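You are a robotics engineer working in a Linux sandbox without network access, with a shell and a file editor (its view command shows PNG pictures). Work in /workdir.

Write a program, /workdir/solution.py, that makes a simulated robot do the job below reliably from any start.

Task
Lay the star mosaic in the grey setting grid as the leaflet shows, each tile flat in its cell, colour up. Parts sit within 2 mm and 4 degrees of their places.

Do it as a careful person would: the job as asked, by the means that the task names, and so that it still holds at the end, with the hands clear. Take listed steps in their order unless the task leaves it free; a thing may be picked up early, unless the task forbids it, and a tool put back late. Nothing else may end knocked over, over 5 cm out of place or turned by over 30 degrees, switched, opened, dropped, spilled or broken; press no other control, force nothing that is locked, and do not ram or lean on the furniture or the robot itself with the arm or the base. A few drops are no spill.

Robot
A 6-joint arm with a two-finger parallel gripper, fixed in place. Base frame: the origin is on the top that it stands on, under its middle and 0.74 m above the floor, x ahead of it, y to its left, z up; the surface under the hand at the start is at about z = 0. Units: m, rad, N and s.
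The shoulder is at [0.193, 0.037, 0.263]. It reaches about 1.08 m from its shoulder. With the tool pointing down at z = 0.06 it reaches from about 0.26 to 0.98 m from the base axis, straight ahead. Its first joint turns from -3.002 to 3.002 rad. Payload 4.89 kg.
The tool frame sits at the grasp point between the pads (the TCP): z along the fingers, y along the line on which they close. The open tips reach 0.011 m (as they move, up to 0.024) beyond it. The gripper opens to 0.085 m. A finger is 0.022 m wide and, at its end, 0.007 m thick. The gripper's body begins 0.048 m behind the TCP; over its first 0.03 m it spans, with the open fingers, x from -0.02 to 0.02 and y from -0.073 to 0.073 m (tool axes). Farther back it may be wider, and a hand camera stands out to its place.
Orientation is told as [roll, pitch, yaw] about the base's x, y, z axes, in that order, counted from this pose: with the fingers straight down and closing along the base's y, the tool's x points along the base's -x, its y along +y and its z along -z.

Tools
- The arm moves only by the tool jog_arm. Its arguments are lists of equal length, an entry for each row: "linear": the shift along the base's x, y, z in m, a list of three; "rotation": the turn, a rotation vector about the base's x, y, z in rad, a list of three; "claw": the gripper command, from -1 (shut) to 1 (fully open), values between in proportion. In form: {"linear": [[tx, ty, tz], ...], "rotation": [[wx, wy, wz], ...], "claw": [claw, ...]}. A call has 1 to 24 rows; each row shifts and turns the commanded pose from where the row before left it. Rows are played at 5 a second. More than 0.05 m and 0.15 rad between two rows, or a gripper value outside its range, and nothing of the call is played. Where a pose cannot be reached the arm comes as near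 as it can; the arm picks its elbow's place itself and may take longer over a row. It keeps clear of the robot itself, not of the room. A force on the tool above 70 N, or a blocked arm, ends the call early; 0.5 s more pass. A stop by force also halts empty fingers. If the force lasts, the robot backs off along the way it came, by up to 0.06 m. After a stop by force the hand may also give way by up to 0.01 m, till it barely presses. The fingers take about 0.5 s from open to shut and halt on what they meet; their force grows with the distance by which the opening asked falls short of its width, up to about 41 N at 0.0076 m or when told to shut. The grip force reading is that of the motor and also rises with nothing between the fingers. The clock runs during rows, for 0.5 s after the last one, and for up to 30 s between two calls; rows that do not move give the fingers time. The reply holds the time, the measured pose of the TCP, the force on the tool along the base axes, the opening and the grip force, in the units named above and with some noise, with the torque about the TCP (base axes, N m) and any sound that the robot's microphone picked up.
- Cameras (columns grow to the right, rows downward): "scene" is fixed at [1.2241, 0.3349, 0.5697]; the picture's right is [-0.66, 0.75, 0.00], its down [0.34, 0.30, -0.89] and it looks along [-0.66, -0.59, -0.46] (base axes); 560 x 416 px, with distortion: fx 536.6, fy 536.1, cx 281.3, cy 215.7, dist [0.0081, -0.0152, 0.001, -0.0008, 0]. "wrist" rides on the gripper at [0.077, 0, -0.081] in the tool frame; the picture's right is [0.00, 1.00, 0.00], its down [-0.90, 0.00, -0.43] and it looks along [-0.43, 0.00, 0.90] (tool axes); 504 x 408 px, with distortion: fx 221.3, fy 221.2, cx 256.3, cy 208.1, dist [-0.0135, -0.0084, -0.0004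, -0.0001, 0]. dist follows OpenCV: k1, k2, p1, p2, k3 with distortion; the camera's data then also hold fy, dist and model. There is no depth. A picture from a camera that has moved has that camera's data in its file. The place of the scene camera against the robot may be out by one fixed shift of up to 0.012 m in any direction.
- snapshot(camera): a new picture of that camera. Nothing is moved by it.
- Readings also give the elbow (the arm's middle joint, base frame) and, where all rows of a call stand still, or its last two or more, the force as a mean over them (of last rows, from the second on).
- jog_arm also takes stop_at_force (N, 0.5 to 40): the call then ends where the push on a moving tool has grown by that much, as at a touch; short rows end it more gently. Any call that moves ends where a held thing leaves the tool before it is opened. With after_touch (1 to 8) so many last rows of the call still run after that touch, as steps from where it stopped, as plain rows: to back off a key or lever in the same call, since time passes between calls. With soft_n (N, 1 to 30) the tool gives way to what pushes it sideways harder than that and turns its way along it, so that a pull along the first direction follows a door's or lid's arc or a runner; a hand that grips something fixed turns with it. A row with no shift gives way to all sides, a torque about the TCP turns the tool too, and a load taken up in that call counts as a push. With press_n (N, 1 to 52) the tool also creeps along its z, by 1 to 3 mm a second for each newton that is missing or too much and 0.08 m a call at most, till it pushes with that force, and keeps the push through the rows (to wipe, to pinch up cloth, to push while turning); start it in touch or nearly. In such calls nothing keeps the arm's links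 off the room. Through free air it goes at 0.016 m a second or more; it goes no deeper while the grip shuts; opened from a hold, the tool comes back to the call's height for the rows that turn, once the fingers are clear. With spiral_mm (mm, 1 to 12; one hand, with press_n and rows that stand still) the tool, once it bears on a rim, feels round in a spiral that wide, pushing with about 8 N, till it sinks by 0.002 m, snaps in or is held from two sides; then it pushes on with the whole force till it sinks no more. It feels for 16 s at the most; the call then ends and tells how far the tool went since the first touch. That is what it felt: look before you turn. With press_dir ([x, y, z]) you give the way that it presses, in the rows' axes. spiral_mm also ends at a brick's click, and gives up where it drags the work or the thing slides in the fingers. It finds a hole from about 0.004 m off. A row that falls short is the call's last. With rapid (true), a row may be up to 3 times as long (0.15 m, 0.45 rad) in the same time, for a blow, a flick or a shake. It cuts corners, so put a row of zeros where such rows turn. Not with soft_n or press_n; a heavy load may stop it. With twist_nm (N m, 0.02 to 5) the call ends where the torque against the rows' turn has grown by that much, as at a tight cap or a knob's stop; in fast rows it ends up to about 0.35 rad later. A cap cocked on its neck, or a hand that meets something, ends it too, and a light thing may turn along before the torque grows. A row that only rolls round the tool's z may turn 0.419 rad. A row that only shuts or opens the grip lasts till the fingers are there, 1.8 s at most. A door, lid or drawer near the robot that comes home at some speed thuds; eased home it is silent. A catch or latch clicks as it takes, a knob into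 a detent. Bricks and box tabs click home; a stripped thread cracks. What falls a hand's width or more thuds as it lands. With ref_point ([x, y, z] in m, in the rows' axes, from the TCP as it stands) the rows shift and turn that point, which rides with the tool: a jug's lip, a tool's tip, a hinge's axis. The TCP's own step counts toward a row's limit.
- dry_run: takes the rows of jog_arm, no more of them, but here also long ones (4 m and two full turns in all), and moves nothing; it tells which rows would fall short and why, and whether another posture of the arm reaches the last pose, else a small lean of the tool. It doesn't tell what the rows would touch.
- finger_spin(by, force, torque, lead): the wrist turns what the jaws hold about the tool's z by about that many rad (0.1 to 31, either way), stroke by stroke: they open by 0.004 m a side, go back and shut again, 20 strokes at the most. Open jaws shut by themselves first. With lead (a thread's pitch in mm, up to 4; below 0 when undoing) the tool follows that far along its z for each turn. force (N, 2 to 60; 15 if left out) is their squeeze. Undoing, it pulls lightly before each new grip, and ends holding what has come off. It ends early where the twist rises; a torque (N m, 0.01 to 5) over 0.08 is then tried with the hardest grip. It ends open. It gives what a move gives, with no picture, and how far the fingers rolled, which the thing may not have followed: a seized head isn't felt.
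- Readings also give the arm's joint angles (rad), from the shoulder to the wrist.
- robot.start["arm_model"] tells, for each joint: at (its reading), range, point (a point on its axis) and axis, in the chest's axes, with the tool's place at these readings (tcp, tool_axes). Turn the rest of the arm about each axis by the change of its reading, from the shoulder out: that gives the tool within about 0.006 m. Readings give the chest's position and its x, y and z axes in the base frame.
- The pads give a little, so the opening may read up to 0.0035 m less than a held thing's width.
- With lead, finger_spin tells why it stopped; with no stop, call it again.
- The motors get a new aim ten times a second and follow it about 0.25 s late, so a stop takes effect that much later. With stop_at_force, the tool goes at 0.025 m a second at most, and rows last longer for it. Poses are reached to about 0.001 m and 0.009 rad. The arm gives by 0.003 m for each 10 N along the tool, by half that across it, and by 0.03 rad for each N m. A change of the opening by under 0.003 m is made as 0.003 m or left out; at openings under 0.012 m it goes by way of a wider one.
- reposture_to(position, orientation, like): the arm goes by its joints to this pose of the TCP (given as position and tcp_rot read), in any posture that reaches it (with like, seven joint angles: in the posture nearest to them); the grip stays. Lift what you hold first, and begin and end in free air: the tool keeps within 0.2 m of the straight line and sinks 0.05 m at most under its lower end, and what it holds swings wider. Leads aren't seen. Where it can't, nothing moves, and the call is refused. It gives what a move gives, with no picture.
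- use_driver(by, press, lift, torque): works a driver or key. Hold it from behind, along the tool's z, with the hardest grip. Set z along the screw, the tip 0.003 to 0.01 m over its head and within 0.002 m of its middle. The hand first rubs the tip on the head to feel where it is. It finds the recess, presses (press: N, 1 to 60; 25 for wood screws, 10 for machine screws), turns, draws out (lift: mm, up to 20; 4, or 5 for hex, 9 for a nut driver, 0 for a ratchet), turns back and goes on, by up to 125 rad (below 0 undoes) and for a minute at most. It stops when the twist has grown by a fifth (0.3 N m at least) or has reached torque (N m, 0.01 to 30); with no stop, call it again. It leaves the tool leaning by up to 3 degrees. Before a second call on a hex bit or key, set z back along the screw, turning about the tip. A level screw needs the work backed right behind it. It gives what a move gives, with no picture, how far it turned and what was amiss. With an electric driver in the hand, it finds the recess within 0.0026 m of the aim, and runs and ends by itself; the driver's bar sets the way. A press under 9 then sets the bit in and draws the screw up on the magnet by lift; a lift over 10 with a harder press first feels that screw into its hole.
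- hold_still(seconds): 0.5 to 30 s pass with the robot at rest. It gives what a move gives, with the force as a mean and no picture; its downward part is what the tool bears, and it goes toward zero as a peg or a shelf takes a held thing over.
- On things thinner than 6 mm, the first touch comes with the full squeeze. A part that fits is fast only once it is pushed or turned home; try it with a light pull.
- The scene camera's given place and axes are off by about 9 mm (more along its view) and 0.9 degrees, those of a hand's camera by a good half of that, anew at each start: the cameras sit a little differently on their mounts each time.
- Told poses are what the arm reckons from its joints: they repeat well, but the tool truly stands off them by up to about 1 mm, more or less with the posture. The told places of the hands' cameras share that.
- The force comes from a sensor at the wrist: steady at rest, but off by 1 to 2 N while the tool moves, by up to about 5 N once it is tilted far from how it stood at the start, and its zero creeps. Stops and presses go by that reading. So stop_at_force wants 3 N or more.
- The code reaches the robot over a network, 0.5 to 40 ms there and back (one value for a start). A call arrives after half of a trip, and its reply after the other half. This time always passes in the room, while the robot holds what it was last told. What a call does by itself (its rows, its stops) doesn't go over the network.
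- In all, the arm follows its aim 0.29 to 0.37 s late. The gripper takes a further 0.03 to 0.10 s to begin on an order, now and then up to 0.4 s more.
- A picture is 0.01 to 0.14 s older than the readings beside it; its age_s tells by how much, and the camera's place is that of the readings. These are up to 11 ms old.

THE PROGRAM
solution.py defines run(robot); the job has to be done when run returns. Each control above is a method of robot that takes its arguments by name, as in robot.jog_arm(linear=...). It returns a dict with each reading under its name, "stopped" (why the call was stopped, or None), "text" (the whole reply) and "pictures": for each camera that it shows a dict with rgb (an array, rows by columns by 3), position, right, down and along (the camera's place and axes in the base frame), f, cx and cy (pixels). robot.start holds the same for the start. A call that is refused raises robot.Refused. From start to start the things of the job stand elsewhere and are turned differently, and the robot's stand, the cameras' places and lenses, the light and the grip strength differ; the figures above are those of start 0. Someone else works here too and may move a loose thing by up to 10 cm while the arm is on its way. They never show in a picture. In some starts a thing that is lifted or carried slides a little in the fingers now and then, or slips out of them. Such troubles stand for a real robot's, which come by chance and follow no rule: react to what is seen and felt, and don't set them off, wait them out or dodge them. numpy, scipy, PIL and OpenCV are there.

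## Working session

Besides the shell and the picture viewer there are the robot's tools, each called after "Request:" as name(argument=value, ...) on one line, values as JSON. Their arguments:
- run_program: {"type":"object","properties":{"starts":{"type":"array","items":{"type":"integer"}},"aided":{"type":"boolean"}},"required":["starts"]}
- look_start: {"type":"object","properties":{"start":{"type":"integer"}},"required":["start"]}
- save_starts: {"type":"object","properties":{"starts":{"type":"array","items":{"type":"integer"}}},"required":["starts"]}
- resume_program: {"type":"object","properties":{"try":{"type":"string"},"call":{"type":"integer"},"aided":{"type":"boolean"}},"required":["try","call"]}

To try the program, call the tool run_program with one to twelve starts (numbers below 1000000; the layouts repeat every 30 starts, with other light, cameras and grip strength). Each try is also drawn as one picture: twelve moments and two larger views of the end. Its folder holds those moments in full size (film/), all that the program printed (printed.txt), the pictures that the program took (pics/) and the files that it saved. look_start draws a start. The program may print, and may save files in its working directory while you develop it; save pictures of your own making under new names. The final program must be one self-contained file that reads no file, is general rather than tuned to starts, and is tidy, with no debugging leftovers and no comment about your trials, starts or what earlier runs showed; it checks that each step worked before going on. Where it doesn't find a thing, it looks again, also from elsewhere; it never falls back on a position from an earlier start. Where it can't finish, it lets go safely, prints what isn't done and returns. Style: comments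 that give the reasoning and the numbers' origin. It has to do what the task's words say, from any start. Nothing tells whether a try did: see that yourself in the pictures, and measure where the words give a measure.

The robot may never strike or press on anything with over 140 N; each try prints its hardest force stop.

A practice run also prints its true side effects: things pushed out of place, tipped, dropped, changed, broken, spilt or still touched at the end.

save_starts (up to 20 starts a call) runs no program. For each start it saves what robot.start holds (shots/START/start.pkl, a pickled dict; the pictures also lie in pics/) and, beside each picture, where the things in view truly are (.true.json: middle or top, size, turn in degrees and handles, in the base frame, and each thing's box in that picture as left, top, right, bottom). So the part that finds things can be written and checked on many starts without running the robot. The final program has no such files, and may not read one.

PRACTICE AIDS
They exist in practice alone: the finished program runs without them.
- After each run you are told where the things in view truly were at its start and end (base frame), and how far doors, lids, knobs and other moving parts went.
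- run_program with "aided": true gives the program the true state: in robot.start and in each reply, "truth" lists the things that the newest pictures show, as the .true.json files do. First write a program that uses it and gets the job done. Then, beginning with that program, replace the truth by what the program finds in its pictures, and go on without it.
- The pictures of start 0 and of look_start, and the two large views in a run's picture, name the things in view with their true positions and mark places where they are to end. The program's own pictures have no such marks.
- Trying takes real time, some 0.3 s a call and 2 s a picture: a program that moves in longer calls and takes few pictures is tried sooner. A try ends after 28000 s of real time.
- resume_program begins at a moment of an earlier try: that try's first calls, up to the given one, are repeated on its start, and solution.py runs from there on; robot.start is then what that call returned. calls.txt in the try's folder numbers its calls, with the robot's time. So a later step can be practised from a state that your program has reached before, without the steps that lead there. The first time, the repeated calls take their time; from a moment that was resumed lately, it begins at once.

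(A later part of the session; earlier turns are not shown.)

```bash
cd /workdir; cat parts/40_grid.py parts/45_tiles.py
```

```text
# ---------------------------------------------------------------- finding the grid
RIB_EDGE, PLATE_EDGE, WOOD_EDGE = 0, 1, 2


def grid_edges():
    """Sample points on the grid's edges: foot, crest, outward direction and sort of edge.
    A rib shows as a dark band, bounded on each side by its foot or its crest."""
    rows = []
    for start, end in at_height(RIBS, 0.0):
        for outward in np.outer((1, -1), np.cross(unit(end - start), UP)):
            for share in np.linspace(0.22, 0.78, max(2, int(np.linalg.norm(end - start) / 0.008))):
                point = start + share * (end - start)
                rows.append((point + RIB_FOOT * outward,
                             point + RIB_TOP * outward + RIB_HIGH * UP, outward, RIB_EDGE))
    for sort, half, z in ((PLATE_EDGE, PLATE_HALF, 0.0), (WOOD_EDGE, WOOD_HALF, -WOOD_BELOW)):
        for y in np.linspace(-0.93, 0.93, 24) * half:
            rows.append(((half, y, z), (half, y, z), (1, 0, 0), sort))
    feet, crests, outwards, sorts = (np.array(column, float) for column in zip(*rows))
    return [np.vstack([part @ quarter.T for quarter in QUARTERS])
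            for part in (feet, crests, outwards)] + [np.tile(sorts, 4)]


GRID_EDGES = grid_edges()


def grid_matches(view, grid, hidden, reach):
    """Seek each edge point within `reach` px of where the grid's pose puts it.
    Returns (model points, pixels found, normals) and the number of points sought."""
    feet, crests, outwards, sorts = GRID_EDGES
    world, outward = grid(feet), outwards @ grid.R.T
    normals = view.across(world, outward, np.cross(outward, UP))
    by_crest = ((view.project(grid(crests)) - view.project(world)) * normals).sum(1) > 0
    points = np.where(by_crest[:, None], crests, feet)
    pixels = view.project(grid(points))
    sight = view.camera.p - world
    # The plate's and the wood's edges are sharp only where their side walls face away.
    sought = (view.shows(pixels, hidden) & (unit(sight)[:, 2] > 0.45)
              & ((sorts == RIB_EDGE) | ((sight * outward).sum(1) < -0.01)))
    points, pixels, normals, sorts = (a[sought] for a in (points, pixels, normals, sorts))
    if len(points) == 0:
        return (points, pixels, normals), 0
    steps = profile_steps(reach)
    rgb = view.profiles(view.rgb, pixels, normals, steps)
    # Outward, the floor is lighter than a rib, wood less blue than the plate, and the table
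    # less yellow than the wood, in shadow and in glare alike.
    weights = np.array([(1 / 3, 1 / 3, 1 / 3), (0.5, 0, -1), (0, -1, 0.5)])[sorts.astype(int)]
    rising = (rgb * weights[:, None]).sum(2)
    slopes = rising[:, 4:] - rising[:, :-4]
    place, height, is_peak = peak_places(slopes, steps, slopes.argmax(1))
    found = is_peak & (height > 4)
    return (points[found], (pixels + place[:, None] * normals)[found], normals[found]), len(points)


def misfits(view, matches, pose, camera=None):
    points, pixels, normals = matches
    return ((view.project(pose(points), camera) - pixels) * normals).sum(1)


def refine_grid(view, grid, hidden, reaches, spread):
    """The grid's yaw, x, y and z from one view, held to `grid` within about `spread`.
    Also returns the share and the number of the edge points that then fit."""
    prior, step = grid, np.zeros(4)
    scale = np.array([spread / PLATE_HALF, spread, spread, min(spread, 0.002)])
    hidden = grown(hidden, 3)
    for reach in reaches:
        matches, sought = grid_matches(view, grid, hidden, reach)
        if len(matches[0]) < 12:
            return prior, 0.0, 0

        def residuals(x):
            pose = prior.nudged(np.r_[0, 0, x * scale])
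            return np.r_[misfits(view, matches, pose) / max(0.3, reach / 4), x]

        fit = least_squares(residuals, step, loss="cauchy")
        step = fit.x
        grid = prior.nudged(np.r_[0, 0, step * scale])
    fitting = int((np.abs(misfits(view, matches, grid)) < 0.7).sum())
    return grid, fitting / sought, fitting


def grid_drawing(laid, yaw, step):
    """The grid as seen from above with the tiles `laid` in it, in rough colours."""
    fine = step / 3
    half = 3 * int(0.124 / step) + 1
    image = np.full((2 * half + 1, 2 * half + 1, 3), (85, 62, 52), np.float32)

    def spots(points):
        return np.int32(((at_height(points, 0) @ turn_z(yaw).T)[:, :2] / fine + half) * 8)

    for size, rgb in ((WOOD_HALF, (135, 110, 75)), (PLATE_HALF, (150, 150, 140))):
        square = size * np.array([(1, 1), (-1, 1), (-1, -1), (1, -1)])
        cv2.fillConvexPoly(image, spots(square), rgb, shift=3)
    for kind, index in laid:
        cv2.fillConvexPoly(image, spots(kind.cells[index](kind.corners)), kind.rgb.tolist(),
                           shift=3)
    ribs = [spots(at_height(rib, 0) @ quarter.T) for quarter in QUARTERS for rib in RIBS]
    cv2.polylines(image, ribs, False, (45, 45, 45), max(1, round(0.003 / fine)), shift=3)
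    return cv2.resize(image, None, fx=1 / 3, fy=1 / 3, interpolation=cv2.INTER_AREA)


def detail(image, valid=None):
    """What is left of a picture without its slow shading, on a ratio scale."""
    image = np.log(np.maximum(image, 0) + 20)
    weight = np.ones(image.shape[:2], np.float32) if valid is None else np.float32(valid)
    weight = weight[..., None]
    level = cv2.GaussianBlur(image * weight, (0, 0), 3) / (
        cv2.GaussianBlur(weight, (0, 0), 3)[..., None] + 1e-6)
    return cv2.GaussianBlur((image - level) * weight, (0, 0), 0.7)


def search_grid(view, laid, yaws):
    """Slide a drawing of the grid over the flattened picture. Returns its pose, or None."""
    step = 0.0025
    below = view.on_level([view.centre], FLOOR_Z)[0]
    flat, valid, world = view.from_above(view.rgb, view.hand, below, 0.6, step,
                                         FLOOR_Z + RIB_HIGH / 2)
    flat = detail(flat, valid)
    best = (0.0,)
    for yaw in yaws:
        drawing = detail(grid_drawing(laid, yaw, step))
        # A floor under the picture's energy keeps blank regions from scoring.
        energy = cv2.matchTemplate((flat ** 2).sum(2), np.ones(drawing.shape[:2], np.float32),
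                                   cv2.TM_CCORR)
        own = (drawing ** 2).sum()
        scores = cv2.matchTemplate(flat, drawing, cv2.TM_CCORR) / np.sqrt(
            own * np.maximum(energy, 0.05 * own))
        row, column = np.unravel_index(scores.argmax(), scores.shape)
        half = drawing.shape[0] // 2
        best = max(best, (scores[row, column], yaw, *world[row + half, column + half, :2]))
    if best[0] < 0.3:
        return None
    return flat_pose([best[2], best[3], FLOOR_Z], best[1])


def calibrate(views, grid, mount):
    """The camera's mount and the grid's pose that fit all these views of the empty grid.
    Also returns the share of the edge points that fit."""
    x = np.r_[mount, np.zeros(6)]
    # Priors: the stated errors of the mount; the grid is level and at its height to a hair.
    scale = np.array([0.015] * 3 + [0.007] * 3 + [0.002, 0.002, 1, 1, 1, 0.002])
    matches = []
    for view in views:
        view.set_mount(mount)
        own, share, _ = refine_grid(view, grid, grown(view.hand, 8), (10, 7, 4, 2.5), 0.02)
        matches.append(grid_matches(view, own, grown(view.hand, 12), 2.5 if share > 0.3 else 8)[0])
    for reach in (4, 2.5, 1.5, 1.5):
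        def residuals(x):
            pose = grid.nudged(x[6:])
            return np.concatenate([misfits(view, own, pose, view.told.nudged(x[:6]))
                                   / max(0.3, reach / 4) for view, own in zip(views, matches)]
                                  + [3 * x / scale])

        x = least_squares(residuals, x, loss="soft_l1", x_scale=1e-3).x
        for view in views:
            view.set_mount(x[:6])
        found = [grid_matches(view, grid.nudged(x[6:]), grown(view.hand, 4), reach)
                 for view in views]
        matches = [own for own, _ in found]
    grid = grid.nudged(x[6:])
    fitting = sum((np.abs(misfits(view, own, grid)) < 0.7).sum()
                  for view, own in zip(views, matches))
    return x[:6], grid, fitting / max(1, sum(sought for _, sought in found))


def white_balance(views, grid):
    """Gains for red, green and blue that make the floor of the empty grid a neutral grey."""
    spots = grid(np.array([cell.p * [1, 1, 0] for kind in KINDS for cell in kind.cells]))
    shares = []
    for view in views:
        pixels = view.project(spots)
        columns, rows = np.rint(pixels[view.shows(pixels, grown(view.hand, 8))]).astype(int).T
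        colours = cv2.blur(view.rgb, (5, 5))[rows, columns]
        shares.append(colours / colours.mean(1, keepdims=True))
    return 1 / np.median(np.vstack(shares), 0)


# ---------------------------------------------------------------- finding tiles
def contrasts(views, maps, turns, places, inner, outer):
    """For many poses of a flat shape: by how much the maps (0 to 1) are higher at its points
    `inner` than at its points `outer`. What is not seen counts as one half."""
    points = np.vstack([inner, outer]) @ turns.transpose(0, 2, 1) + places[:, None]
    total = 0
    for view, values in zip(views, maps):
        pixels = np.float32(view.project(points))
        seen = cv2.remap(values, pixels[..., 0], pixels[..., 1], cv2.INTER_LINEAR,
                         borderValue=0.5)
        facing = ((view.camera.p - places) * turns[:, :, 2]).sum(1) > 0
        total = total + facing * (seen[:, :len(inner)].mean(1) - seen[:, len(inner):].mean(1))
    return total / len(views)


def climb(score, guesses, spread, rounds=9):
    """Random search: scatter ever more closely round the best guesses so far."""
    random = np.random.default_rng(0)
    scores = score(guesses)
    for turn_number in range(rounds):
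        kept = np.argsort(-scores)[:max(3, 24 - 3 * turn_number)]
        fresh = guesses[random.choice(kept, 240)]
        fresh = fresh + random.normal(size=fresh.shape) * spread * 0.75 ** turn_number
        guesses, scores = np.vstack([guesses[kept], fresh]), np.r_[scores[kept], score(fresh)]
    return guesses[scores.argmax()], scores.max()


def tile_spots(view, image, least, hidden, centre, half):
    """Places within `half` of `centre` where the image stands out and exceeds `least`, the
    clearest first, each with the level of its surroundings and its own."""
    step = 0.0025
    flat, valid, world = view.from_above(image, hidden, centre, half, step, 0.022)
    flat = cv2.GaussianBlur(flat, (0, 0), 1.2)
    # An opening with a 60 mm disc wipes out every tile and leaves boards, table and leaflet.
    disc = cv2.getStructuringElement(cv2.MORPH_ELLIPSE, (25, 25))
    ground = cv2.dilate(cv2.erode(np.where(valid, flat, flat.max()), disc), disc)
    raised = valid & (flat - ground > 0.3) & (flat > least)
    raised &= flat - ground > 0.5 * cv2.dilate(raised * (flat - ground), np.ones((7, 7)))
    depth = cv2.GaussianBlur(cv2.distanceTransform(np.uint8(raised), cv2.DIST_L2, 5), (0, 0), 1)
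    rows, columns = np.nonzero((depth >= cv2.dilate(depth, np.ones((9, 9)))) & (depth > 1.6))
    spots = []
    for at in sorted(zip(rows, columns), key=lambda at: ground[at] - flat[at]):
        if all(np.linalg.norm(world[at] - spot[0]) > 0.018 for spot in spots):
            spots.append((world[at], ground[at], flat[at]))
    return spots


def guess_tile(view, hidden, kind, spot, tilts, highest):
    """The pose, within a few millimetres, that best covers the coloured patch at `spot`,
    and its score from 0 to 1. It starts from `tilts` (rad), resting no higher than `highest`."""
    point, low, high = spot
    level = np.clip((view.likeness(kind) - low) / (high - low) * 2.5 - 0.9, 0, 1)
    level = np.float32(np.where(hidden > 0, 0.5, level))
    inner = np.vstack([kind.rim - 0.002 * kind.outward, 0.5 * kind.rim[::2]])
    outer = kind.rim + 0.003 * kind.outward

    def poses(x):
        """From yaw, tilt about two axes, shift in the face and height of the lowest corner."""
        turns = (Rotation.from_rotvec(x[:, :1] * UP)
                 * Rotation.from_rotvec(at_height(x[:, 1:3], 0))).as_matrix()
        places = point + (turns @ at_height(x[:, 3:5], 0)[..., None])[..., 0]
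        z = np.clip(x[:, 5], 0, highest) - (turns[:, 2] @ kind.solid.T).min(1)
        return turns, places + (z - places[:, 2])[:, None] * view.rise(point)

    random, count = np.random.default_rng(0), 600 * len(tilts)
    tilt = random.choice(tilts, count)
    heading = random.uniform(0, 2 * np.pi, count)
    guesses = np.column_stack([
        random.uniform(0, 2 * np.pi, count), tilt * np.cos(heading), tilt * np.sin(heading),
        random.uniform(-1, 1, (count, 2)) * [kind.radius - 0.015, 0.005],
        random.uniform(-0.005, highest + 0.005, count)])
    lean = 0.15 if max(tilts) else 0.0
    spread = np.array([0.006 / kind.radius, lean, lean * 0.035 / kind.radius,
                       kind.radius / 8, 0.003, 0.005])
    best, score = climb(lambda x: contrasts([view], [level], *poses(x), inner, outer),
                        guesses, spread)
    turns, places = poses(best[None])
    return Pose(turns[0], places[0]), score


def tile_matches(view, kind, pose, hidden, reach):
    """Seek the outline of the coloured glaze within `reach` px of where the pose puts it.
    Returns (model points, pixels found, normals), their errors in px and the number sought."""
    outward = kind.outward @ pose.R.T
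    # On a side that faces the camera the glaze runs down by 2.7 mm before the grey begins.
    # White tiles have no hue to tell the two apart; their edge shows 1 mm under the face.
    near = ((view.camera.p - pose(kind.rim)) * outward).sum(1) > 0
    points = kind.rim - np.outer(near * (0.001 if kind.tint is None else 0.0027), UP)
    pixels = view.project(pose(points))
    normals = view.across(pose(points), outward, np.cross(outward, pose.R[:, 2]))
    sought = view.shows(pixels, hidden) & view.shows(pixels + 1.5 * normals, hidden)
    points, pixels, normals, near = (a[sought] for a in (points, pixels, normals, near))
    if len(points) == 0:
        return (points, pixels, normals), np.zeros(0), 0
    steps = profile_steps(reach)
    rgb = view.profiles(view.rgb, pixels, normals, steps)
    inside = view.profiles(view.rgb, pixels, normals, np.array([-reach - 1.5]))[:, 0]
    if kind.tint is None:
        change = rgb[:, :-4] - rgb[:, 4:]
        slopes = np.linalg.norm(change, axis=2) / (inside.sum(1)[:, None] + 25) * 5
        # The face is even, so its edge is the first clear change on the way out.
        clear = slopes > np.maximum(0.1, 0.3 * slopes.max(1, keepdims=True))
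        index = (clear[:, :-1] & (slopes[:, :-1] > slopes[:, 1:])).argmax(1)
    else:
        # Against the background, colours mix in proportion. Toward the tile's own side the
        # shading changes as well, which dividing by the brightness takes out.
        light = np.where(near[:, None], rgb.sum(2), inside.sum(1)[:, None]) + 25
        tinted = rgb @ kind.tint / light
        slopes = tinted[:, :-4] - tinted[:, 4:]
        index = slopes.argmax(1)
    place, height, is_peak = peak_places(slopes, steps, index)
    found = is_peak & (height > 0.08)
    matches = points[found], (pixels + place[:, None] * normals)[found], normals[found]
    return matches, np.where(near, 0.6, 0.3)[found], len(points)


def refine_tile(views, hiddens, kind, pose, spread, reaches=(4, 2.5, 1.5)):
    """Fit the tile's outline in all views, held to `pose` within `spread` (its three turns
    and three shifts). Returns the pose and how well the outline then fits, from 0 to 1."""
    prior, step = pose, np.zeros(7)

    def strays(x):
        # Blur swells a bright outline by 0 to 0.3 px, which is fitted along with the pose.
        trial = prior.nudged(x[:6] * spread)
        return np.concatenate([misfits(view, matches, trial) + 0.15 * (1 + x[6])
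                               for view, (matches, _, _) in zip(views, found)])

    def residuals(x):
        # Stray points count less and less. Neighbouring points share their errors,
        # so four of them weigh as one against the prior.
        off = strays(x) / np.maximum(errors, reach / 4)
        return np.r_[np.sign(off) * np.sqrt(np.log1p(off ** 2)) / 2, x]

    for reach in reaches:
        found = [tile_matches(view, kind, pose, hidden, reach)
                 for view, hidden in zip(views, hiddens)]
        errors = np.concatenate([own for _, own, _ in found])
        step = least_squares(residuals, step, max_nfev=15).x
        pose = prior.nudged(step[:6] * spread)
    fitting = (1 / (1 + (strays(step) / (2 * errors)) ** 2)).sum()
    return pose, fitting / max(12, sum(sought for *_, sought in found))


# Spreads for refine_tile: a tile that lies flat at an unsure height, and one that may lean.
LYING = np.array([1e-3, 1e-3, 0.1, 0.004, 0.004, 0.008])
LEANING = np.array([0.3, 0.3, 0.15, 0.006, 0.006, 0.008])


def settle_tile(views, hiddens, kind, pose):
    """Refine a guess in the last view, then in all that show the face. The tile counts as
    flat if that fits about as well. Returns the pose, its fit and the number of those views."""
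    pose, fit = refine_tile(views[-1:], hiddens[-1:], kind, pose, LEANING)
    facing = [(view, hidden) for view, hidden in zip(views, hiddens) if view.faces(pose)]
    if not facing:
        return pose, 0.0, 0
    pose, fit = refine_tile(*zip(*facing), kind, pose, LEANING)
    if pose.tilt < np.radians(7):
        flat, flat_fit = refine_tile(*zip(*facing), kind, levelled(pose), LYING)
        if flat_fit > fit - 0.05:
            pose, fit = levelled(flat), max(fit, flat_fit)
    return pose, fit, len(facing)


def body_contrasts(view, level, kind, turns, places):
    """For many poses of a tile: by how much the map `level` is higher just inside its whole
    outline than just outside, taken 1.5 px and 4 px to either side."""
    count = len(kind.corners)
    sides = np.cross(np.roll(kind.corners, -1, 0) - kind.corners, UP)
    eye = np.einsum("nij,ni->nj", turns, view.camera.p - places)
    side_on = eye @ sides.T > (sides * kind.corners).sum(1)
    # An edge is on the outline where one of its two faces is seen and the other is not.
    bounding = np.hstack([side_on != (eye[:, 2:] > 0), side_on != (eye[:, 2:] < -TILE_THICK),
                          side_on != np.roll(side_on, 1, 1)])
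    ring = np.arange(count)
    corners = np.float32(view.project(kind.solid @ turns.transpose(0, 2, 1) + places[:, None]))
    starts = corners[:, np.r_[ring, ring + count, ring]]
    spans = corners[:, np.r_[np.roll(ring, -1), np.roll(ring, -1) + count, ring + count]] - starts
    normals = unit(spans[..., ::-1] * np.float32([1, -1]))
    normals *= np.sign(((starts - corners.mean(1, keepdims=True)) * normals).sum(2))[..., None]
    total = 0
    for share, offset in itertools.product((0.15, 0.5, 0.85), (-4, -1.5, 1.5, 4)):
        pixels = starts + share * spans + offset * normals
        total = total - np.sign(offset) / 6 * cv2.remap(
            level, pixels[..., 0], pixels[..., 1], cv2.INTER_LINEAR, borderValue=0.5)
    weights = bounding * np.linalg.norm(spans, axis=2)
    return (total * weights).sum(1) / (weights.sum(1) + 1e-9)


def glaze_lead(views, kind, pose):
    """By how much the tile's sides look more like glaze next to its face than next to its back."""
    leads = []
    for view in views:
        sight = unit(view.camera.p - pose(kind.rim))
        rim = kind.rim[(sight * (kind.outward @ pose.R.T)).sum(1) > 0.4]
        if len(rim):
            depths = np.array([0.0012, 0.002, TILE_THICK - 0.002, TILE_THICK - 0.0012])
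            pixels = np.float32(view.project(pose(rim[:, None] - np.outer(depths, UP))))
            seen = cv2.remap(view.likeness(kind), pixels[..., 0], pixels[..., 1], cv2.INTER_LINEAR)
            leads += list(seen[:, :2].max(1) - seen[:, 2:].max(1))
    return np.median(leads) if leads else 0.0


def guess_body(views, hiddens, kind, point, highest):
    """The pose that best fits the whole outline of a tile near `point` in these views, and
    its score from 0 to 1. That serves where its face is not seen or does not stand out."""
    levels = [np.float32(np.where(hidden > 0, 0.5, view.bodies(kind)))
              for view, hidden in zip(views, hiddens)]
    middle = kind.solid.mean(0)

    def poses(x):
        """From the turn, the shift of its middle and the height of its lowest corner."""
        turns = Rotation.from_rotvec(x[:, :3]).as_matrix()
        z = np.clip(x[:, 5], 0, highest) - (turns[:, 2] @ (kind.solid - middle).T).min(1)
        places = point + at_height(x[:, 3:5], 0) + np.outer(z - point[2], views[-1].rise(point))
        return turns, places - turns @ middle

    def score(x):
        return np.mean([body_contrasts(view, level, kind, *poses(x))
                        for view, level in zip(views, levels)], 0)

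    random, best = np.random.default_rng(0), []
    for _ in range(4):
        guesses = np.column_stack([Rotation.random(1500, random).as_rotvec(),
                                   random.uniform(-0.6, 0.6, (1500, 2)) * kind.radius,
                                   random.uniform(-0.005, highest + 0.005, 1500)])
        best.append(climb(score, guesses, np.array([0.25] * 3 + [0.004] * 3), 11))
    x, score = max(best, key=lambda result: result[1])
    turns, places = poses(x[None])
    pose = Pose(turns[0], places[0])
    # Turned over, the tile has the same outline; the glaze on its sides tells the two apart.
    return max(pose, pose @ kind.turned_over, key=lambda own: glaze_lead(views, kind, own)), score


def measure_body(views, hiddens, kind, point, highest):
    """The pose of a tile by its whole outline, or None. Other grey things pass for a tile
    less easily the more views there are, and have no band of glaze."""
    pose, score = guess_body(views, hiddens, kind, point, highest)
    dbg("   body %.2f tilt %.0f glaze %.2f" % (score, np.degrees(np.arccos(pose.R[2, 2])), glaze_lead(views, kind, pose)))  #DEV
    if score < 0.86 - 0.05 * len(views) or kind.tint is not None and glaze_lead(views, kind, pose) < 0.1:
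        return None
    return levelled(pose) if pose.R[2, 2] > np.cos(np.radians(7)) else pose


def measure_face(views, hiddens, kind, spot, highest, least_fit):
    """The pose of the tile whose face is at `spot` in the last view, or None, and the number
    of the views that show this face."""
    best, best_fit = (None, 0), least_fit
    for tilts in ((0.0,), (0.25, 0.5, 0.75)):
        pose, score = guess_tile(views[-1], hiddens[-1], kind, spot, tilts, highest)
        dbg("   score %.2f" % score) if score < 0.78 else 0  #DEV
        if score < 0.78:
            continue
        pose, fit, count = settle_tile(views, hiddens, kind, pose)
        dbg("   try", tilts[0], "%.2f %.2f" % (score, fit), count, "tilt %.0f" % np.degrees(pose.tilt), "low %.1f" % (1000 * pose(kind.solid)[:, 2].min()))  #DEV
        if fit > best_fit and -0.006 < pose(kind.solid)[:, 2].min() < highest + 0.008:
            # A steeper pose has to do clearly better than a flatter one.
            best, best_fit = (pose, count), fit + 0.03
        if best_fit > 0.88:
            break
    return best


# ---------------------------------------------------------------- finding the leaflet
# An A3 sheet that leans back by 30 degrees. Its frame lies in the middle of its foot, with
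# y up the sheet and z out of its face.
LEAFLET = np.array([(-0.21, 0, 0), (0.21, 0, 0), (0.21, 0.297, 0), (-0.21, 0.297, 0)])
LEAFLET_LEAN = turn([np.pi / 3, 0, 0])


def find_leaflet(views, grid):
    """The pose of the white sheet that stands beside the grid, and its score from 0 to 1."""
    maps = []
    for view in views:
        # Closing fills in the print; the paper is the brightest broad thing in any picture.
        light = cv2.morphologyEx(view.rgb.min(2), cv2.MORPH_CLOSE, np.ones((7, 7)))
        level = np.clip((light - 110) / 60, 0, 1)
        maps.append(np.float32(np.where(grown(view.hand, 5) > 0, 0.5, level)))
    rim, outward = rim_of(LEAFLET, 0.02, 0.02)

    def poses(x):
        turns = Rotation.from_rotvec(x[:, 2:] * UP).as_matrix() @ LEAFLET_LEAN
        return turns, at_height(x[:, :2], 0)

    guesses = np.array([[*(grid.p + away * turn_z(bearing)[:, 1])[:2], bearing + skew]
                        for bearing in np.radians(np.arange(0, 360, 5))
                        for away in (0.16, 0.2, 0.24, 0.28, 0.32) for skew in (-0.3, 0, 0.3)])
    inner = np.vstack([rim - 0.012 * outward, rim - 0.04 * outward])
    best, score = climb(lambda x: contrasts(views, maps, *poses(x), inner, rim + 0.015 * outward),
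                        guesses, np.array([0.02, 0.02, 0.08]))
    turns, places = poses(best[None])
    return Pose(turns[0], places[0]), score
```

```bash
cd /workdir; cat parts/50_arm.py parts/60_grasps.py
```

```text
# ---------------------------------------------------------------- moving
class Trouble(Exception):
    """A step did not work out; the hand is safe and the step may be tried anew."""


class Stuck(Exception):
    """The job cannot be carried on."""


# Whatever travels stays this high: the laid tiles reach 41 mm, a stray one on them 57 mm.
TRAVEL_Z = 0.062
# The hand behind the fingers (body, camera and the box opposite it), as seen in pictures.
HAND_BULK = np.vstack([box((-0.04, 0, 0.04), (-0.05, 0, 0.05), (-0.08, -0.12, -0.16)),
                       box((-0.068, 0.07, 0.1), (-0.016, 0.016), (-0.062, -0.1))])
JOINT_RADIUS = 0.06
ROW_GRAIN = np.array([1e-4] * 3 + [np.radians(0.01)] * 3)   # the robot rounds each row to this


def fence(corners, margin):
    """The planes that bound a convex solid, moved outward by `margin`."""
    return ConvexHull(corners).equations - [0, 0, 0, margin]


def clearance(points, fences):
    """No more than the points' least distance from these solids; negative inside one."""
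    return min((points @ planes[:, :3].T + planes[:, 3]).max(1).min() for planes in fences)


def robot_solids(shoulder):
    """The robot's pedestal, the slab on it, its column and the pole behind that, as measured
    in pictures."""
    ring = np.array([turn_z(k * np.pi / 6)[:, 0] for k in range(12)])
    column = at_height(shoulder, 0.1) + 0.075 * ring
    return [np.vstack([0.11 * ring, 0.11 * ring + 0.07 * UP]),
            box((-0.2, 0.16), (-0.21, 0.14), (0.07, 0.10)),
            np.vstack([column, column + 0.24 * UP]),
            box((-0.16, -0.07), (-0.19, -0.1), (0.1, 1.5))]


class Arm:
    """The robot with its newest readings. Rows add up on the commanded pose, so that is
    kept track of as `aim`. `load` holds the corners of a carried tile, in the tool frame."""

    def __init__(self, robot):
        self.robot = robot
        self.kinematics = Kinematics(robot.start)
        self.fences = [fence(solid, 0.005) for solid in robot_solids(self.kinematics.shoulder)]
        self.mount, self.gains = np.zeros(6), np.ones(3)
        self.load = np.zeros((0, 3))
        self.asked = MAX_OPENING
        self.note(robot.start)
        self.aim, self.landings = self.pose, 1

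    def note(self, reading):
        self.reading = reading
        self.pose = tool_pose(reading)
        self.opening = reading["gripper_width"]
        self.force = np.array(reading["wrist_force"])
        self.joints = np.array(reading["joint angles"])[self.kinematics.used]
        self.posture = OUTWARD if self.joints[4] > 0 else INWARD

    def bearing(self, point):
        return np.arctan2(*(point - self.kinematics.shoulder)[1::-1])

    def look(self):
        picture = self.robot.snapshot(camera="wrist")["pictures"]["wrist"]
        return View(picture, self.reading, self.mount, self.gains)

    def rows(self, poses, step, swing=0.13):
        """Shifts and turns, no larger than `step` and `swing`, that lead through `poses`."""
        rows = []
        for before, after in zip(poses, poses[1:]):
            change = np.r_[after.p - before.p, turn_of(after.R @ before.R.T)]
            count = int(max(np.linalg.norm(change[:3]) / step,
                            np.linalg.norm(change[3:]) / swing)) + 1
            rows += [change / count] * count
        return np.array(rows)

    def arguments(self, rows):
        return dict(linear=rows[:, :3].tolist(), rotation=rows[:, 3:].tolist(),
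                    claw=[2 * self.asked / MAX_OPENING - 1] * len(rows))

    def play(self, rows, opening=None, **options):
        """Returns whether the arm was stopped, or fell short."""
        if opening is not None:
            self.asked = float(np.clip(opening, 0, MAX_OPENING))
        rows = np.diff(np.rint(np.cumsum(rows, 0) / ROW_GRAIN), axis=0, prepend=0) * ROW_GRAIN
        # A last row at rest lets the arm, which follows 0.35 s late, settle for the readings.
        rows = np.vstack([rows, np.zeros(6)])
        for first in range(0, len(rows), 24):
            self.note(self.robot.jog_arm(**self.arguments(rows[first:first + 24]), **options))
            if self.reading["stopped"]:
                break
        for row in rows:
            self.aim = Pose(turn(row[3:]) @ self.aim.R, self.aim.p + row[:3])
        off = self.aim.inverse() @ self.pose
        stopped = bool(self.reading["stopped"]) or np.linalg.norm(off.p) > 0.005
        # After a stop only the readings tell the commanded pose. The joints' dead band puts
        # each landing up to 0.5 mm beside it, so the landings since then are averaged.
        self.landings = 1 if stopped or "press_n" in options else min(self.landings + 1, 8)
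        self.aim = self.aim.nudged(np.r_[turn_of(off.R), off.p] / self.landings)
        return stopped

    def move(self, poses, opening=None, step=0.045):
        """Go through `poses` in straight lines."""
        if self.play(self.rows([self.aim] + poses, step), opening):
            raise Trouble(f"the arm did not get through: {self.reading['stopped']}")

    def feel(self, target, opening=None, slow=0.012):
        """Go to `target`, the last `slow` of the way in 2 mm rows, which stop gently.
        Returns whether it touched something, with 4 N, twice the sensor's error in motion."""
        way = target.p - self.aim.p
        near = target.shifted(-unit(way) * min(slow, np.linalg.norm(way)))
        rows = np.vstack([self.rows([self.aim, near], 0.02), self.rows([near, target], 0.002)])
        return self.play(rows, opening, stop_at_force=4)

    def raise_to(self, level, opening=None):
        """Draw the tool back along its axis till all of the hand and its load clear `level`."""
        lowest = self.aim(self.outline(self.opening if opening is None else opening))[:, 2].min()
        back = self.aim.R[:, 2] / self.aim.R[2, 2]
        self.move([self.aim.shifted(max(0, level - lowest) * back)], step=0.02)

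    def grip(self, opening):
        self.move([self.aim], opening)

    def outline(self, opening):
        return np.vstack(hand_boxes(opening) + [HAND_BULK, self.load])

    def clear_joints(self, pose, posture, outline):
        """The joint angles for this pose if the arm can stand there, else None."""
        solution = self.kinematics.solve(pose, posture)
        if solution is None or not self.kinematics.allows(solution[0]):
            return None
        joints, (elbow, *wrist) = solution
        links = np.vstack([np.linspace(elbow, wrist[0], 5), wrist])
        if (clearance(pose(outline), self.fences) > 0 and clearance(links, self.fences) > JOINT_RADIUS
                and links[:, 2].min() > TRAVEL_Z + JOINT_RADIUS):
            return joints
        return None

    def in_reach(self, path, then):
        """The robot's own word on this path, which also covers its links meeting each other."""
        picked = [path[k] for k in np.unique(np.linspace(0, len(path) - 1, 12).astype(int))]
        rows = self.rows([self.aim, *picked, *then], 1.0, 2.0)
        return "fall short" not in self.robot.dry_run(**self.arguments(rows))["text"]

    def paths(self, target, outline):
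        """Clear paths to `target` in the present posture, the lowest first. They follow the
        joints' straight line, so the wrist unwinds within its range, but at a set height."""
        ends = [self.kinematics.solve(pose, self.posture) for pose in (self.aim, target)]
        if None in ends:
            return
        first, last = (joints for joints, _ in ends)
        count = int(max(np.abs(last - first).max() / 0.11,
                        np.linalg.norm(target.p - self.aim.p) / 0.035)) + 1
        shares = np.arange(1, count + 1) / count
        poses = [self.kinematics.pose_at(first + share * (last - first)) for share in shares]
        for floor in (TRAVEL_Z, 0.12, 0.2, 0.31):
            path = []
            for share, pose in zip(np.r_[0, shares], [self.aim] + poses):
                z = max(self.aim.p[2] + share * (target.p[2] - self.aim.p[2]),
                        floor - (outline @ pose.R[2]).min())
                path.append(Pose(pose.R, at_height(pose.p, z)))
            if all(self.clear_joints(pose, self.posture, outline) is not None
                   for pose in path[1:] + [target]):
                # The arm cuts corners, so it rests a row where the path turns up or down.
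                rise = [path[0]] * 2 if path[0].p[2] > self.aim.p[2] + 0.004 else []
                sink = [path[-1], target] if path[-1].p[2] > target.p[2] + 0.004 else []
                yield rise + path[1:] + sink

    def travel(self, target, posture, opening=None, then=()):
        """Go to `target` by a clear path, provided that the poses `then` can follow it.
        Returns whether there was such a path."""
        outline = self.outline(self.opening if opening is None else opening)
        if any(self.clear_joints(pose, posture, outline) is None for pose in (target, *then)):
            return False
        if posture != self.posture and not self.change_posture(posture):
            return False
        for path in itertools.islice(self.paths(target, outline), 2):
            if self.in_reach(path, then):
                self.move(path, opening)
                return True
        return False

    def change_posture(self, posture):
        """Fold the wrist over at the nearest place where its swing is clear of everything."""
        outline = self.outline(self.opening)
        places = [(bearing, radius) for bearing in np.arange(-1.4, 1.41, 0.2)
                  for radius in (0.36, 0.44)]
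        for bearing, radius in sorted(places, key=lambda place: abs(place[0] - self.joints[0])):
            point = at_height(self.kinematics.shoulder, 0.2) + radius * turn_z(bearing)[:, 0]
            poses = [Pose(turn_z(bearing - side * np.pi / 2) @ TOOL_DOWN, point)
                     for side in (self.posture, posture)]
            first, last = (self.clear_joints(pose, side, outline)
                           for pose, side in zip(poses, (self.posture, posture)))
            if first is None or last is None:
                continue
            swing = [self.kinematics.pose_at(joints) for joints in np.linspace(first, last, 13)]
            if min(clearance(pose(outline), self.fences) for pose in swing) < 0.03:
                continue
            if not self.travel(poses[0], self.posture):
                continue
            try:
                self.note(self.robot.reposture_to(
                    position=point.tolist(), like=self.kinematics.as_read(last),
                    orientation=Rotation.from_matrix(poses[1].R @ TOOL_DOWN).as_euler("xyz").tolist()))
            except self.robot.Refused:
                continue
            self.aim, self.landings = self.pose, 1
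            return self.posture == posture
        return False


# ---------------------------------------------------------------- grasps
# The pads first hold 2.5 mm behind the finger tips. A pinch 4 mm deep is safely more, and
# still brings a tile down to the ribs when the tips rest on its neighbours.
PINCH = 0.004
PROBE_OPENING = 0.008       # the two tips side by side fit on the narrowest tile


class Tile:
    """A loose tile as last seen; `trust`, from 0 to 1, tells how clearly."""

    def __init__(self, kind, pose, trust):
        self.kind, self.pose, self.trust = kind, pose, trust
        self.failures = 0

    def covers(self, point):
        """Whether the point lies over the tile's face or within 5 mm of it."""
        local = self.pose.inverse()(point)
        beside = ((local - self.kind.rim) * self.kind.outward).sum(1).max()
        return beside < 0.005 and abs(local[2]) < 0.025

    @property
    def flat(self):
        return self.pose.R[2, 2] > np.cos(0.01)

    @property
    def solid(self):
        return self.pose(self.kind.solid)


class Grasp:
    """The tool's pose on a tile, given in the tile's frame. `held` is the tile's pose in the
    tool's frame once the pads have pulled it flush. Only a grasp at no cost is upright and
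    can set the tile; the others still hold if the tool stops short by `give`."""

    def __init__(self, tool, flush, width, cost=0.0, give=0.0):
        self.tool, self.held, self.width = tool, flush.inverse(), width
        self.cost, self.give, self.upright = cost, give, cost == 0
        # 5.5 mm of play a side, and more where the pads come askew.
        askew = abs(tool.R[:, 2] @ flush.R[:, 1])
        self.opening = min(width + 0.011 + 0.02 * askew, MAX_OPENING)


def tool_at(axes, tips, width):
    """The tool's pose that has its finger tips' middle at the point `tips`."""
    return Pose(axes, tips - axes[:, 2] * tip_reach(width))


def upright_grasps(kind):
    tools = [tool_at(grip.frame.R @ TOOL_DOWN, grip.frame.p - PINCH * UP, grip.width)
             for grip in kind.grips]
    return [Grasp(tool, tool, grip.width) for tool, grip in zip(tools, kind.grips)]


def tip_points(width, opening):
    """Points on the two finger tips, open and closed, in the tool frame."""
    return np.vstack([box((-PAD_HALF, 0, PAD_HALF),
                          np.outer((1, -1), (gap / 2, gap / 2 + PAD_THICK)).ravel(),
                          (tip_reach(gap),)) for gap in (width, opening)])


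LEAN_STEP = np.radians(8)
RESTING_TURNS = np.array([TOOL_DOWN @ turn(steps * LEAN_STEP * axis)
                          for axis in np.eye(3)[:2] for steps in range(-7, 8)])


def resting_turn(kind, held, width):
    """The tool's best axes for laying down a tile that it holds so, and their merit: 2 if
    the tile is then flat, over 1.72 if it falls flat (each kind does from 48 degrees or
    less), and else up to 1 as it comes to stand on a long side, to be taken again from there."""
    ups = RESTING_TURNS[:, 2]
    foot = (ups @ held(kind.solid).T).min(1)
    pads, rest = np.vstack(hand_boxes(width)[:2]), np.vstack(hand_boxes(width)[2:] + [HAND_BULK])
    clear = ((ups @ pads.T).min(1) > foot - 0.004) & ((ups @ rest.T).min(1) > foot + 0.011)
    ups = ups @ held.R
    sides = np.cross(np.roll(kind.corners, -1, 0) - kind.corners, UP)
    sides = unit(sides[np.linalg.norm(sides, axis=1) > 0.03])
    merits = np.where(ups[:, 2] > 0.72, 1 + ups[:, 2], -(ups @ sides.T).min(1)) - 2 * ~clear
    return RESTING_TURNS[merits.argmax()], merits.max()


def deep_grasp(tile, grip, flush, roll, cost):
    """The grasp with the pads turned by `roll` from the axes `flush`, as deep as the ground
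    allows, up to 9 mm; or None if that is too little."""
    axes = flush @ turn([roll, 0, 0])
    world = tile.pose.R @ axes
    if world[2, 2] > -0.55:
        return None
    weights = np.exp(-grip.patch @ flush[:, 2] / 0.004)
    anchor = weights @ grip.patch / weights.sum()
    tips = anchor + grip.width / 2 * abs(np.sin(roll)) * axes[:, 2]
    points = tip_points(grip.width, grip.width + 0.011)

    def depth_to(level):
        lowest = (tile.pose @ tool_at(axes, tips, grip.width))(points)[:, 2].min()
        return (level - lowest) / world[2, 2]

    # A tile on the table may lie against a board, which then stops a finger. The lower
    # corner of a leaning pad gets deepest, so the hold is moved to 5.5 mm from that.
    ground = tile.solid[:, 2].min()
    board = max(ground, BOARD_THICK)
    if depth_to(board) < 0.007 and abs(world[2, 0]) > 0.2:
        tips = tips + 0.0055 * np.sign(world[2, 0]) * axes[:, 0]
    depth = min(0.009, depth_to(ground + 0.002))
    if depth < 0.0045:
        return None
    cost += np.arccos(-world[2, 2]) + 4 * abs(roll) + 150 * np.clip(0.007 - depth_to(board), 0, 0.01)
    tool = tool_at(axes, tips + depth * axes[:, 2], grip.width)
    return Grasp(tool, Pose(flush @ axes.T, anchor) @ tool.shifted(-anchor), grip.width, cost,
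                 depth - 0.004)


def fetching_grasps(tile):
    """Deep grasps with a leaning tool, for a tile that does not lie flat and face up, or
    lies where the upright tool cannot go."""
    kind, grasps = tile.kind, []
    for grip, steps in itertools.product(kind.grips + kind.spare, range(-22, 23)):
        flush = grip.frame.R @ turn([0, steps * LEAN_STEP, 0]) @ TOOL_DOWN
        if tile.pose.R[2] @ flush[:, 2] > -0.2:
            continue
        held = tool_at(flush, grip.patch.mean(0), grip.width).inverse()
        merit = resting_turn(kind, held, grip.width)[1]
        if merit > (1 if tile.pose.R[2, 2] > -0.3 else 0.75):
            cost = 1 + 2 * (2 - merit) + 0.5 * np.arccos(-flush[2, 2]) + (grip in kind.spare)
            grasps += filter(None, (deep_grasp(tile, grip, flush, roll, cost)
                                    for roll in (0, -0.15, 0.15, -0.3, 0.3, -0.5, 0.5)))
    return grasps
```

```bash
cd /workdir; cat parts/70_scene.py dev_record.py
```

```text
# ---------------------------------------------------------------- looking round
# Leans of the tool for a look, as turns about the line from the robot's column and across it.
# A negative turn across the line points the tool outward, which adds to the reach.
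LEANS = [(0, 0), (0, -0.3), (0, 0.3), (0.3, 0), (-0.3, 0),
         (0, -0.6), (0, 0.6), (0.6, 0), (-0.6, 0), (0.45, 0.45), (-0.45, 0.45)]
ROOM_STEP = 0.005
HIGH_LOOK = 0.52            # from this far the whole hand stays above the leaflet's top


def sight_pose(point, distance, axes):
    """The tool's pose that shows `point` in the middle of what the fingers leave free of the
    picture, 0.25 rad from the tool's axis."""
    sight = distance * np.array([-np.sin(0.25), 0, np.cos(0.25)])
    return Pose(axes, point - axes @ (sight + CAMERA_ON_TOOL.p))


class Scene:
    """What is known of the table, and the looks that find it out."""

    def __init__(self, arm):
        self.arm = arm
        self.grid = self.leaflet = None
        self.laid = []          # (kind, number of the cell)
        self.tiles = []
        self.surveys = []
        self.screens = robot_solids(arm.kinematics.shoulder)[:3]   # they hide the table

    def cell(self, kind, index):
        return self.grid @ kind.cells[index]

    def free_cells(self, kind):
        return [index for index in range(4) if (kind, index) not in self.laid]

    def cell_near(self, tile):
        """The number of the free cell that this tile misses by less than 8 mm, or None."""
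        for index in self.free_cells(tile.kind):
            cell = self.cell(tile.kind, index)
            over = Pose(levelled(tile.pose).R, at_height(tile.pose.p, cell.p[2]))
            if tile.kind.apart(over, cell) < 0.008 and tile.pose.p[2] < cell.p[2] + 0.012:
                return index
        return None

    def laid_solids(self, only=None):
        return [self.cell(kind, index)(kind.solid) for kind, index in self.laid
                if only in (None, kind)]

    def hidden(self, view, kind):
        """The pixels in which no loose tile of this kind is to be sought."""
        return grown(view.hand, 2) | view.outline(self.screens + self.laid_solids(kind), 1)

    def look_at(self, point, distance, yaws=None, leans=LEANS, wanted=None):
        """A view of `point` from the first pose that can be reached and whose line of sight,
        back from the point, is `wanted`; or None."""
        arm = self.arm
        if yaws is None:
            now = np.arctan2(-arm.aim.R[1, 0], -arm.aim.R[0, 0])
            yaws = now + np.radians([0, 45, -45, 90, -90, 135, -135, 180])
        opening = None if len(arm.load) else MAX_OPENING
        postures = [OUTWARD] if arm.posture == OUTWARD else [INWARD] + [OUTWARD] * (not len(arm.load))
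        outline = arm.outline(arm.opening)
        for lean, yaw in itertools.product(leans, yaws):
            axes = turn(turn_z(arm.bearing(point)) @ at_height(lean, 0)) @ turn_z(yaw) @ TOOL_DOWN
            pose = sight_pose(point, distance, axes)
            if pose(outline)[:, 2].min() < TRAVEL_Z:
                continue
            if wanted and not wanted(unit(pose(CAMERA_ON_TOOL.p) - point)):
                continue
            if any(arm.travel(pose, posture, opening) for posture in postures):
                return arm.look()
        return None

    def lookouts(self, first):
        """The point `first`, then points that cover all that the arm can reach, nearest first."""
        points = [at_height(self.arm.kinematics.shoulder, 0) + radius * turn_z(bearing)[:, 0]
                  for radius, step in ((0.38, 0.8), (0.78, 0.45))
                  for bearing in step * np.arange(-4, 5) if abs(bearing) < 1.9]
        return [at_height(first, 0)] + sorted(points, key=lambda p: np.linalg.norm(p - first))

    def find_grid(self):
        """Seek the grid from the lookouts, at first or after it has been moved."""
        for point in self.lookouts(np.array([0.45, -0.15, 0]) if self.grid is None else self.grid.p):
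            view = self.look_at(point, HIGH_LOOK, leans=LEANS[:2])
            grid = view and search_grid(view, self.laid, np.radians(np.arange(0, 90, 3)))
            if grid is None:
                continue
            if self.grid is not None:
                # Keep the cells' numbers: of the four quarter turns take the nearest.
                twist = turn_of(grid.R @ self.grid.R.T)[2]
                grid = Pose(turn_z(wrap(twist, np.pi / 2)) @ self.grid.R,
                            at_height(grid.p, self.grid.p[2]))
            if self.refit_grid(view, grid, [], (5, 3, 2), 0.01):
                return view
        raise Stuck("the grid is not to be seen")

    def refit_grid(self, view, grid, solids, reaches, spread):
        """Measure the grid anew in this view, near `grid`. Returns whether it was there."""
        laid = [(grid @ kind.cells[index])(kind.solid) for kind, index in self.laid]
        hidden = view.hand | view.outline(laid + solids + self.screens)
        grid, share, count = refine_grid(view, grid, hidden, reaches, spread)
        if share < 0.5 or count < 25:
            return False
        self.grid = grid
        return True

    def check_grid(self, view, solids=()):
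        """Whether this close view shows the grid where it was; if not, it is sought anew."""
        if self.refit_grid(view, self.grid, list(solids), (5, 2.5, 1.5), 0.003):
            return True
        dbg("  GRID LOST")  #DEV
        self.find_grid()
        return False

    def find_leaflet(self, views):
        for point in self.lookouts(self.grid.p)[1:5]:
            self.leaflet, score = find_leaflet(views, self.grid)
            if score > 0.36:
                break
            views += filter(None, [self.look_at(point, HIGH_LOOK, leans=LEANS[:2])])
        # The sheet is found to 2 cm. Its stand fills the space behind it.
        sheet = self.leaflet(LEAFLET * 1.07)
        behind = at_height(sheet, 0) - 0.06 * unit(at_height(self.leaflet.R[:, 2], 0))
        self.screens.append(np.vstack([sheet, behind]))
        self.arm.fences.append(fence(self.screens[-1], 0.018))

    def calibrate(self):
        """Find the camera's mount from views of the empty grid all round, some leaning."""
        arm, views = self.arm, []
        yaws = arm.bearing(self.grid.p) + np.linspace(-2.9, 2.3, 7)
        for number, yaw in enumerate(yaws if arm.joints[5] > 0 else yaws[::-1]):
            views += filter(None, [self.look_at(self.grid.p, 0.23, [yaw],
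                                                np.roll(LEANS[:5], -number, 0))])
        if len(views) < 3:
            raise Trouble("the grid cannot be seen from enough sides")
        mount, grid, share = calibrate(views, self.grid, arm.mount)
        dbg("calibrated", len(views), "%.2f" % share)  #DEV
        if share < 0.75:
            raise Trouble("the views of the grid do not agree")
        arm.mount, self.grid = mount, grid
        arm.gains = arm.gains * white_balance(views, self.grid)

    def over_grid(self, point, margin=0.0):
        return np.abs(self.grid.inverse()(point)[:2]).max() < WOOD_HALF + margin

    def highest_rest(self, point):
        """The highest level on which a loose tile can rest at this point."""
        return FLOOR_Z + TILE_THICK if self.over_grid(point, 0.04) else BOARD_THICK

    def spots(self, view, hidden, kind, centre, half, any_side=False):
        """The patches of this colour that are seen steeply enough and are within reach; with
        `any_side` also grey ones, but none on the grid, which is grey itself."""
        image, least = (view.bodies(kind), 0.75) if any_side else (view.likeness(kind), kind.least)
        spots = [spot for spot in tile_spots(view, image, least, hidden, centre, half)
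                 if np.linalg.norm(view.rise(spot[0])) < 2.2 and np.linalg.norm(spot[0]) < 1.2]
        if any_side:
            return [spot for spot in spots if not self.over_grid(spot[0], 0.005)]
        if kind.tint is None:
            # A white tile on the grid has to stand out from its grey floor, by a sixth or more.
            corners = [cell.p * [1, 1, 0] for cell in KINDS[3].cells]
            pixels = view.project(self.grid(np.array(corners)))
            columns, rows = np.int32(pixels[view.shows(pixels, hidden)]).T
            levels = cv2.blur(view.likeness(kind), (5, 5))[rows, columns]
            floor = np.median(levels) if len(levels) else np.inf
            spots = [(point, floor - 0.1 if self.over_grid(point) else low, high)
                     for point, low, high in spots
                     if high > floor + 0.15 or not self.over_grid(point)]
        return spots

    def enter(self, tile):
        """Put a tile on the list, in place of what was known less surely of the same one."""
        known = [other for other in self.tiles if other.kind is tile.kind and other is not tile
                 and (other.covers(tile.pose.p) or tile.covers(other.pose.p))]
        if all(tile.trust >= other.trust for other in known):
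            tile.failures = max(other.failures for other in known + [tile])
            self.tiles = [other for other in self.tiles if other not in known + [tile]] + [tile]

    def note_tiles(self, view, kinds, centre, half, any_side=False):
        """Enter the tiles whose faces this view shows, taking them as flat for now. White ones,
        whose faces look grey when they lean, are also sought by their whole outline, and so
        are the others with `any_side`."""
        for kind in kinds:
            hidden, found = self.hidden(view, kind), []
            for spot in self.spots(view, hidden, kind, centre, half):
                point, low, high = spot
                if any(tile.covers(point) for tile in found):
                    continue
                pose, score = guess_tile(view, hidden, kind, spot, (0.0,), self.highest_rest(point))
                pose, fit = refine_tile([view], [hidden], kind, pose, LYING / 2, (2, 1.5))
                trust = score * (0.2 + 0.7 * fit) * min(1, (high - low) / 0.6)
                # The grey sides of other tiles get a trust of up to a third as white faces.
                if score > 0.35 and (kind.tint is not None or trust > (0.3 if self.over_grid(point) else 0.5)):
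                    found.append(Tile(kind, levelled(pose), trust))
            if any_side or kind.tint is None:
                for point, *_ in self.spots(view, hidden, kind, centre, half, True)[:16]:
                    if not any(tile.covers(point) for tile in found + self.tiles):
                        pose = measure_body([view], [hidden], kind, point, BOARD_THICK)
                        found += [Tile(kind, pose, 0.51)] if pose else []
            for tile in found:
                self.enter(tile)

    def measure(self, tile, views):
        """Measure the tile in the last view and as many before it as show it. If it has been
        moved, take the nearest of its kind. Returns the number of views that agree on it."""
        kind = tile.kind
        hiddens = [self.hidden(view, kind) for view in views]
        # Off the grid, a white face that fits less than well is better judged by its body.
        least_fit = 0.85 if kind.tint is None and not self.over_grid(tile.pose.p) else 0.6
        if tile.trust == 1 and (len(views) > 1 or self.over_grid(tile.pose.p)):
            pose, fit, count = settle_tile(views, hiddens, kind, tile.pose)
            dbg("   follow %.2f" % fit, count, "tilt %.0f" % np.degrees(pose.tilt))  #DEV
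            if fit > max(0.8, least_fit):
                tile.pose = pose
                return count
        others = [other for other in self.tiles if other is not tile and other.trust > 0.5]
        tries = [(np.linalg.norm(spot[0] - tile.pose.p) + 0.03 * any_side, any_side, spot)
                 for any_side in (False, True)
                 for spot in self.spots(views[-1], hiddens[-1], kind, tile.pose.p, 0.16, any_side)
                 if tile.covers(spot[0]) or not any(other.covers(spot[0]) for other in others
                                                    if any_side or other.kind is kind)]
        for _, any_side, spot in sorted(tries, key=lambda entry: entry[0])[:5]:
            highest = self.highest_rest(spot[0])
            if any_side:
                # Views from before the tile was found elsewhere may not show it.
                showing = [(view, hidden) for view, hidden in zip(views, hiddens)
                           if view is views[-1] or view.shows(view.project(spot[0][None]), hidden, 20)[0]]
                pose, count = measure_body(*zip(*showing), kind, spot[0], highest), len(showing)
            else:
                pose, count = measure_face(views, hiddens, kind, spot, highest, least_fit)
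            if pose:
                tile.pose, tile.trust = pose, 1.0
                self.enter(tile)
                return count
        return 0

    def survey(self):
        """Look over the boards, which lie on either side of the grid, along the leaflet."""
        for side in (1, -1):
            point = at_height(self.grid.p + side * 0.3 * self.leaflet.R[:, 0], 0)
            view = self.look_at(point, 0.45)
            if view:
                self.surveys.append(view)
                self.note_tiles(view, KINDS, point, 0.42)

    def clutter(self, loose):
        """Fences round the grid, the laid tiles and those of `loose` that are surely there."""
        span = (-WOOD_HALF, WOOD_HALF)
        solids = [self.grid(box(span, span, (-FLOOR_Z, RIB_HIGH)))] + self.laid_solids()
        return [fence(solid, 0.001)
                for solid in solids + [tile.solid for tile in loose if tile.trust > 0.5]]

    def room(self):
        """A lattice of points on the table, and how far each is from anything but bare wood."""
        free = False
        for view in self.surveys:
            hidden = view.hand | view.outline(self.screens, 4)
            rgb, valid, world = view.from_above(cv2.GaussianBlur(view.rgb, (0, 0), 1.5), hidden,
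                                                self.grid.p, 0.6, ROOM_STEP, 0.0)
            # Table and wood are brown, unlike the floor of the room; any edge shows in the hue.
            hue = rgb / (rgb.sum(2, keepdims=True) + 25)
            uneven = cv2.morphologyEx(hue, cv2.MORPH_GRADIENT, np.ones((3, 3))).max(2) > 0.02
            free = free | valid & ~uneven & (hue[..., 0] - hue[..., 1] > 0.035)
        free = np.uint8(free & (np.abs(self.grid.inverse()(world)[..., :2]).max(2) > WOOD_HALF))
        for tile in self.tiles:
            if tile.trust > 0.3:
                corners = (tile.solid - world[0, 0])[:, :2] / ROOM_STEP
                cv2.fillConvexPoly(free, cv2.convexHull(np.int32(np.rint(corners))), 0)
        free[[0, -1]] = free[:, [0, -1]] = 0
        return world, ROOM_STEP * cv2.distanceTransform(free, cv2.DIST_L2, 5)

    def free_places(self, rim, start, farthest):
        """Points and turns at which a shape with this rim has 20 mm of room all round, which
        the fingers need. They lie from 0.36 m to `farthest` from the robot's column, and
        come in the order of the detour between `start` and the grid."""
        world, room = self.room()
        points = world[::5, ::5].reshape(-1, 3)
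        reach = np.linalg.norm((points - self.arm.kinematics.shoulder)[:, :2], axis=1)
        points = points[(reach > 0.36) & (reach < farthest)]
        detour = (np.linalg.norm(points - start, axis=1)
                  + 1.2 * np.linalg.norm(points - self.grid.p, axis=1))
        places = []
        for yaw in np.radians(np.arange(-180, 180, 30)):
            at = np.float32((points[:, None] + rim @ turn_z(yaw).T - world[0, 0]) / ROOM_STEP)
            least = cv2.remap(room, at[..., 0], at[..., 1], cv2.INTER_LINEAR).min(1)
            # Up to 15 mm more room is worth a detour.
            costs = detour + 0.03 * abs(yaw) - 10 * np.minimum(least, 0.035)
            places += [(costs[k], points[k], yaw) for k in np.flatnonzero(least > 0.02)]
        return [place[1:] for place in sorted(places, key=lambda place: place[0])]


class Recorder:
    def __init__(s, robot):
        s.r = robot; s.start = robot.start; s.Refused = robot.Refused
        s.f = open("log.pkl", "wb"); s.put(("start", {}, s.strip(robot.start)))
    def put(s, e):
        import pickle
        pickle.dump(e, s.f); s.f.flush()
    def strip(s, r):
        r = dict(r)
        if "pictures" in r:
            r["pictures"] = {k: {**v, "rgb": cv2.imencode(".png", v["rgb"], [cv2.IMWRITE_PNG_COMPRESSION, 1])[1]} for k, v in r["pictures"].items()}
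        return r
    def __getattr__(s, name):
        def call(**kw):
            try:
                r = getattr(s.r, name)(**kw)
            except s.Refused as e:
                s.put((name, kw, {"refused": str(e)})); raise
            s.put((name, kw, s.strip(r)))
            return r
        return call
    def mark(s, *a):
        s.put(("mark", {}, a))
    def save(s):
        s.f.close()


_run = run
def run(robot):
    rec = Recorder(robot)
    try:
        _run(rec)
    finally:
        rec.save()


def dbg(*a):
    with open("dbg.txt", "a") as f:
        print(*a, file=f)
```

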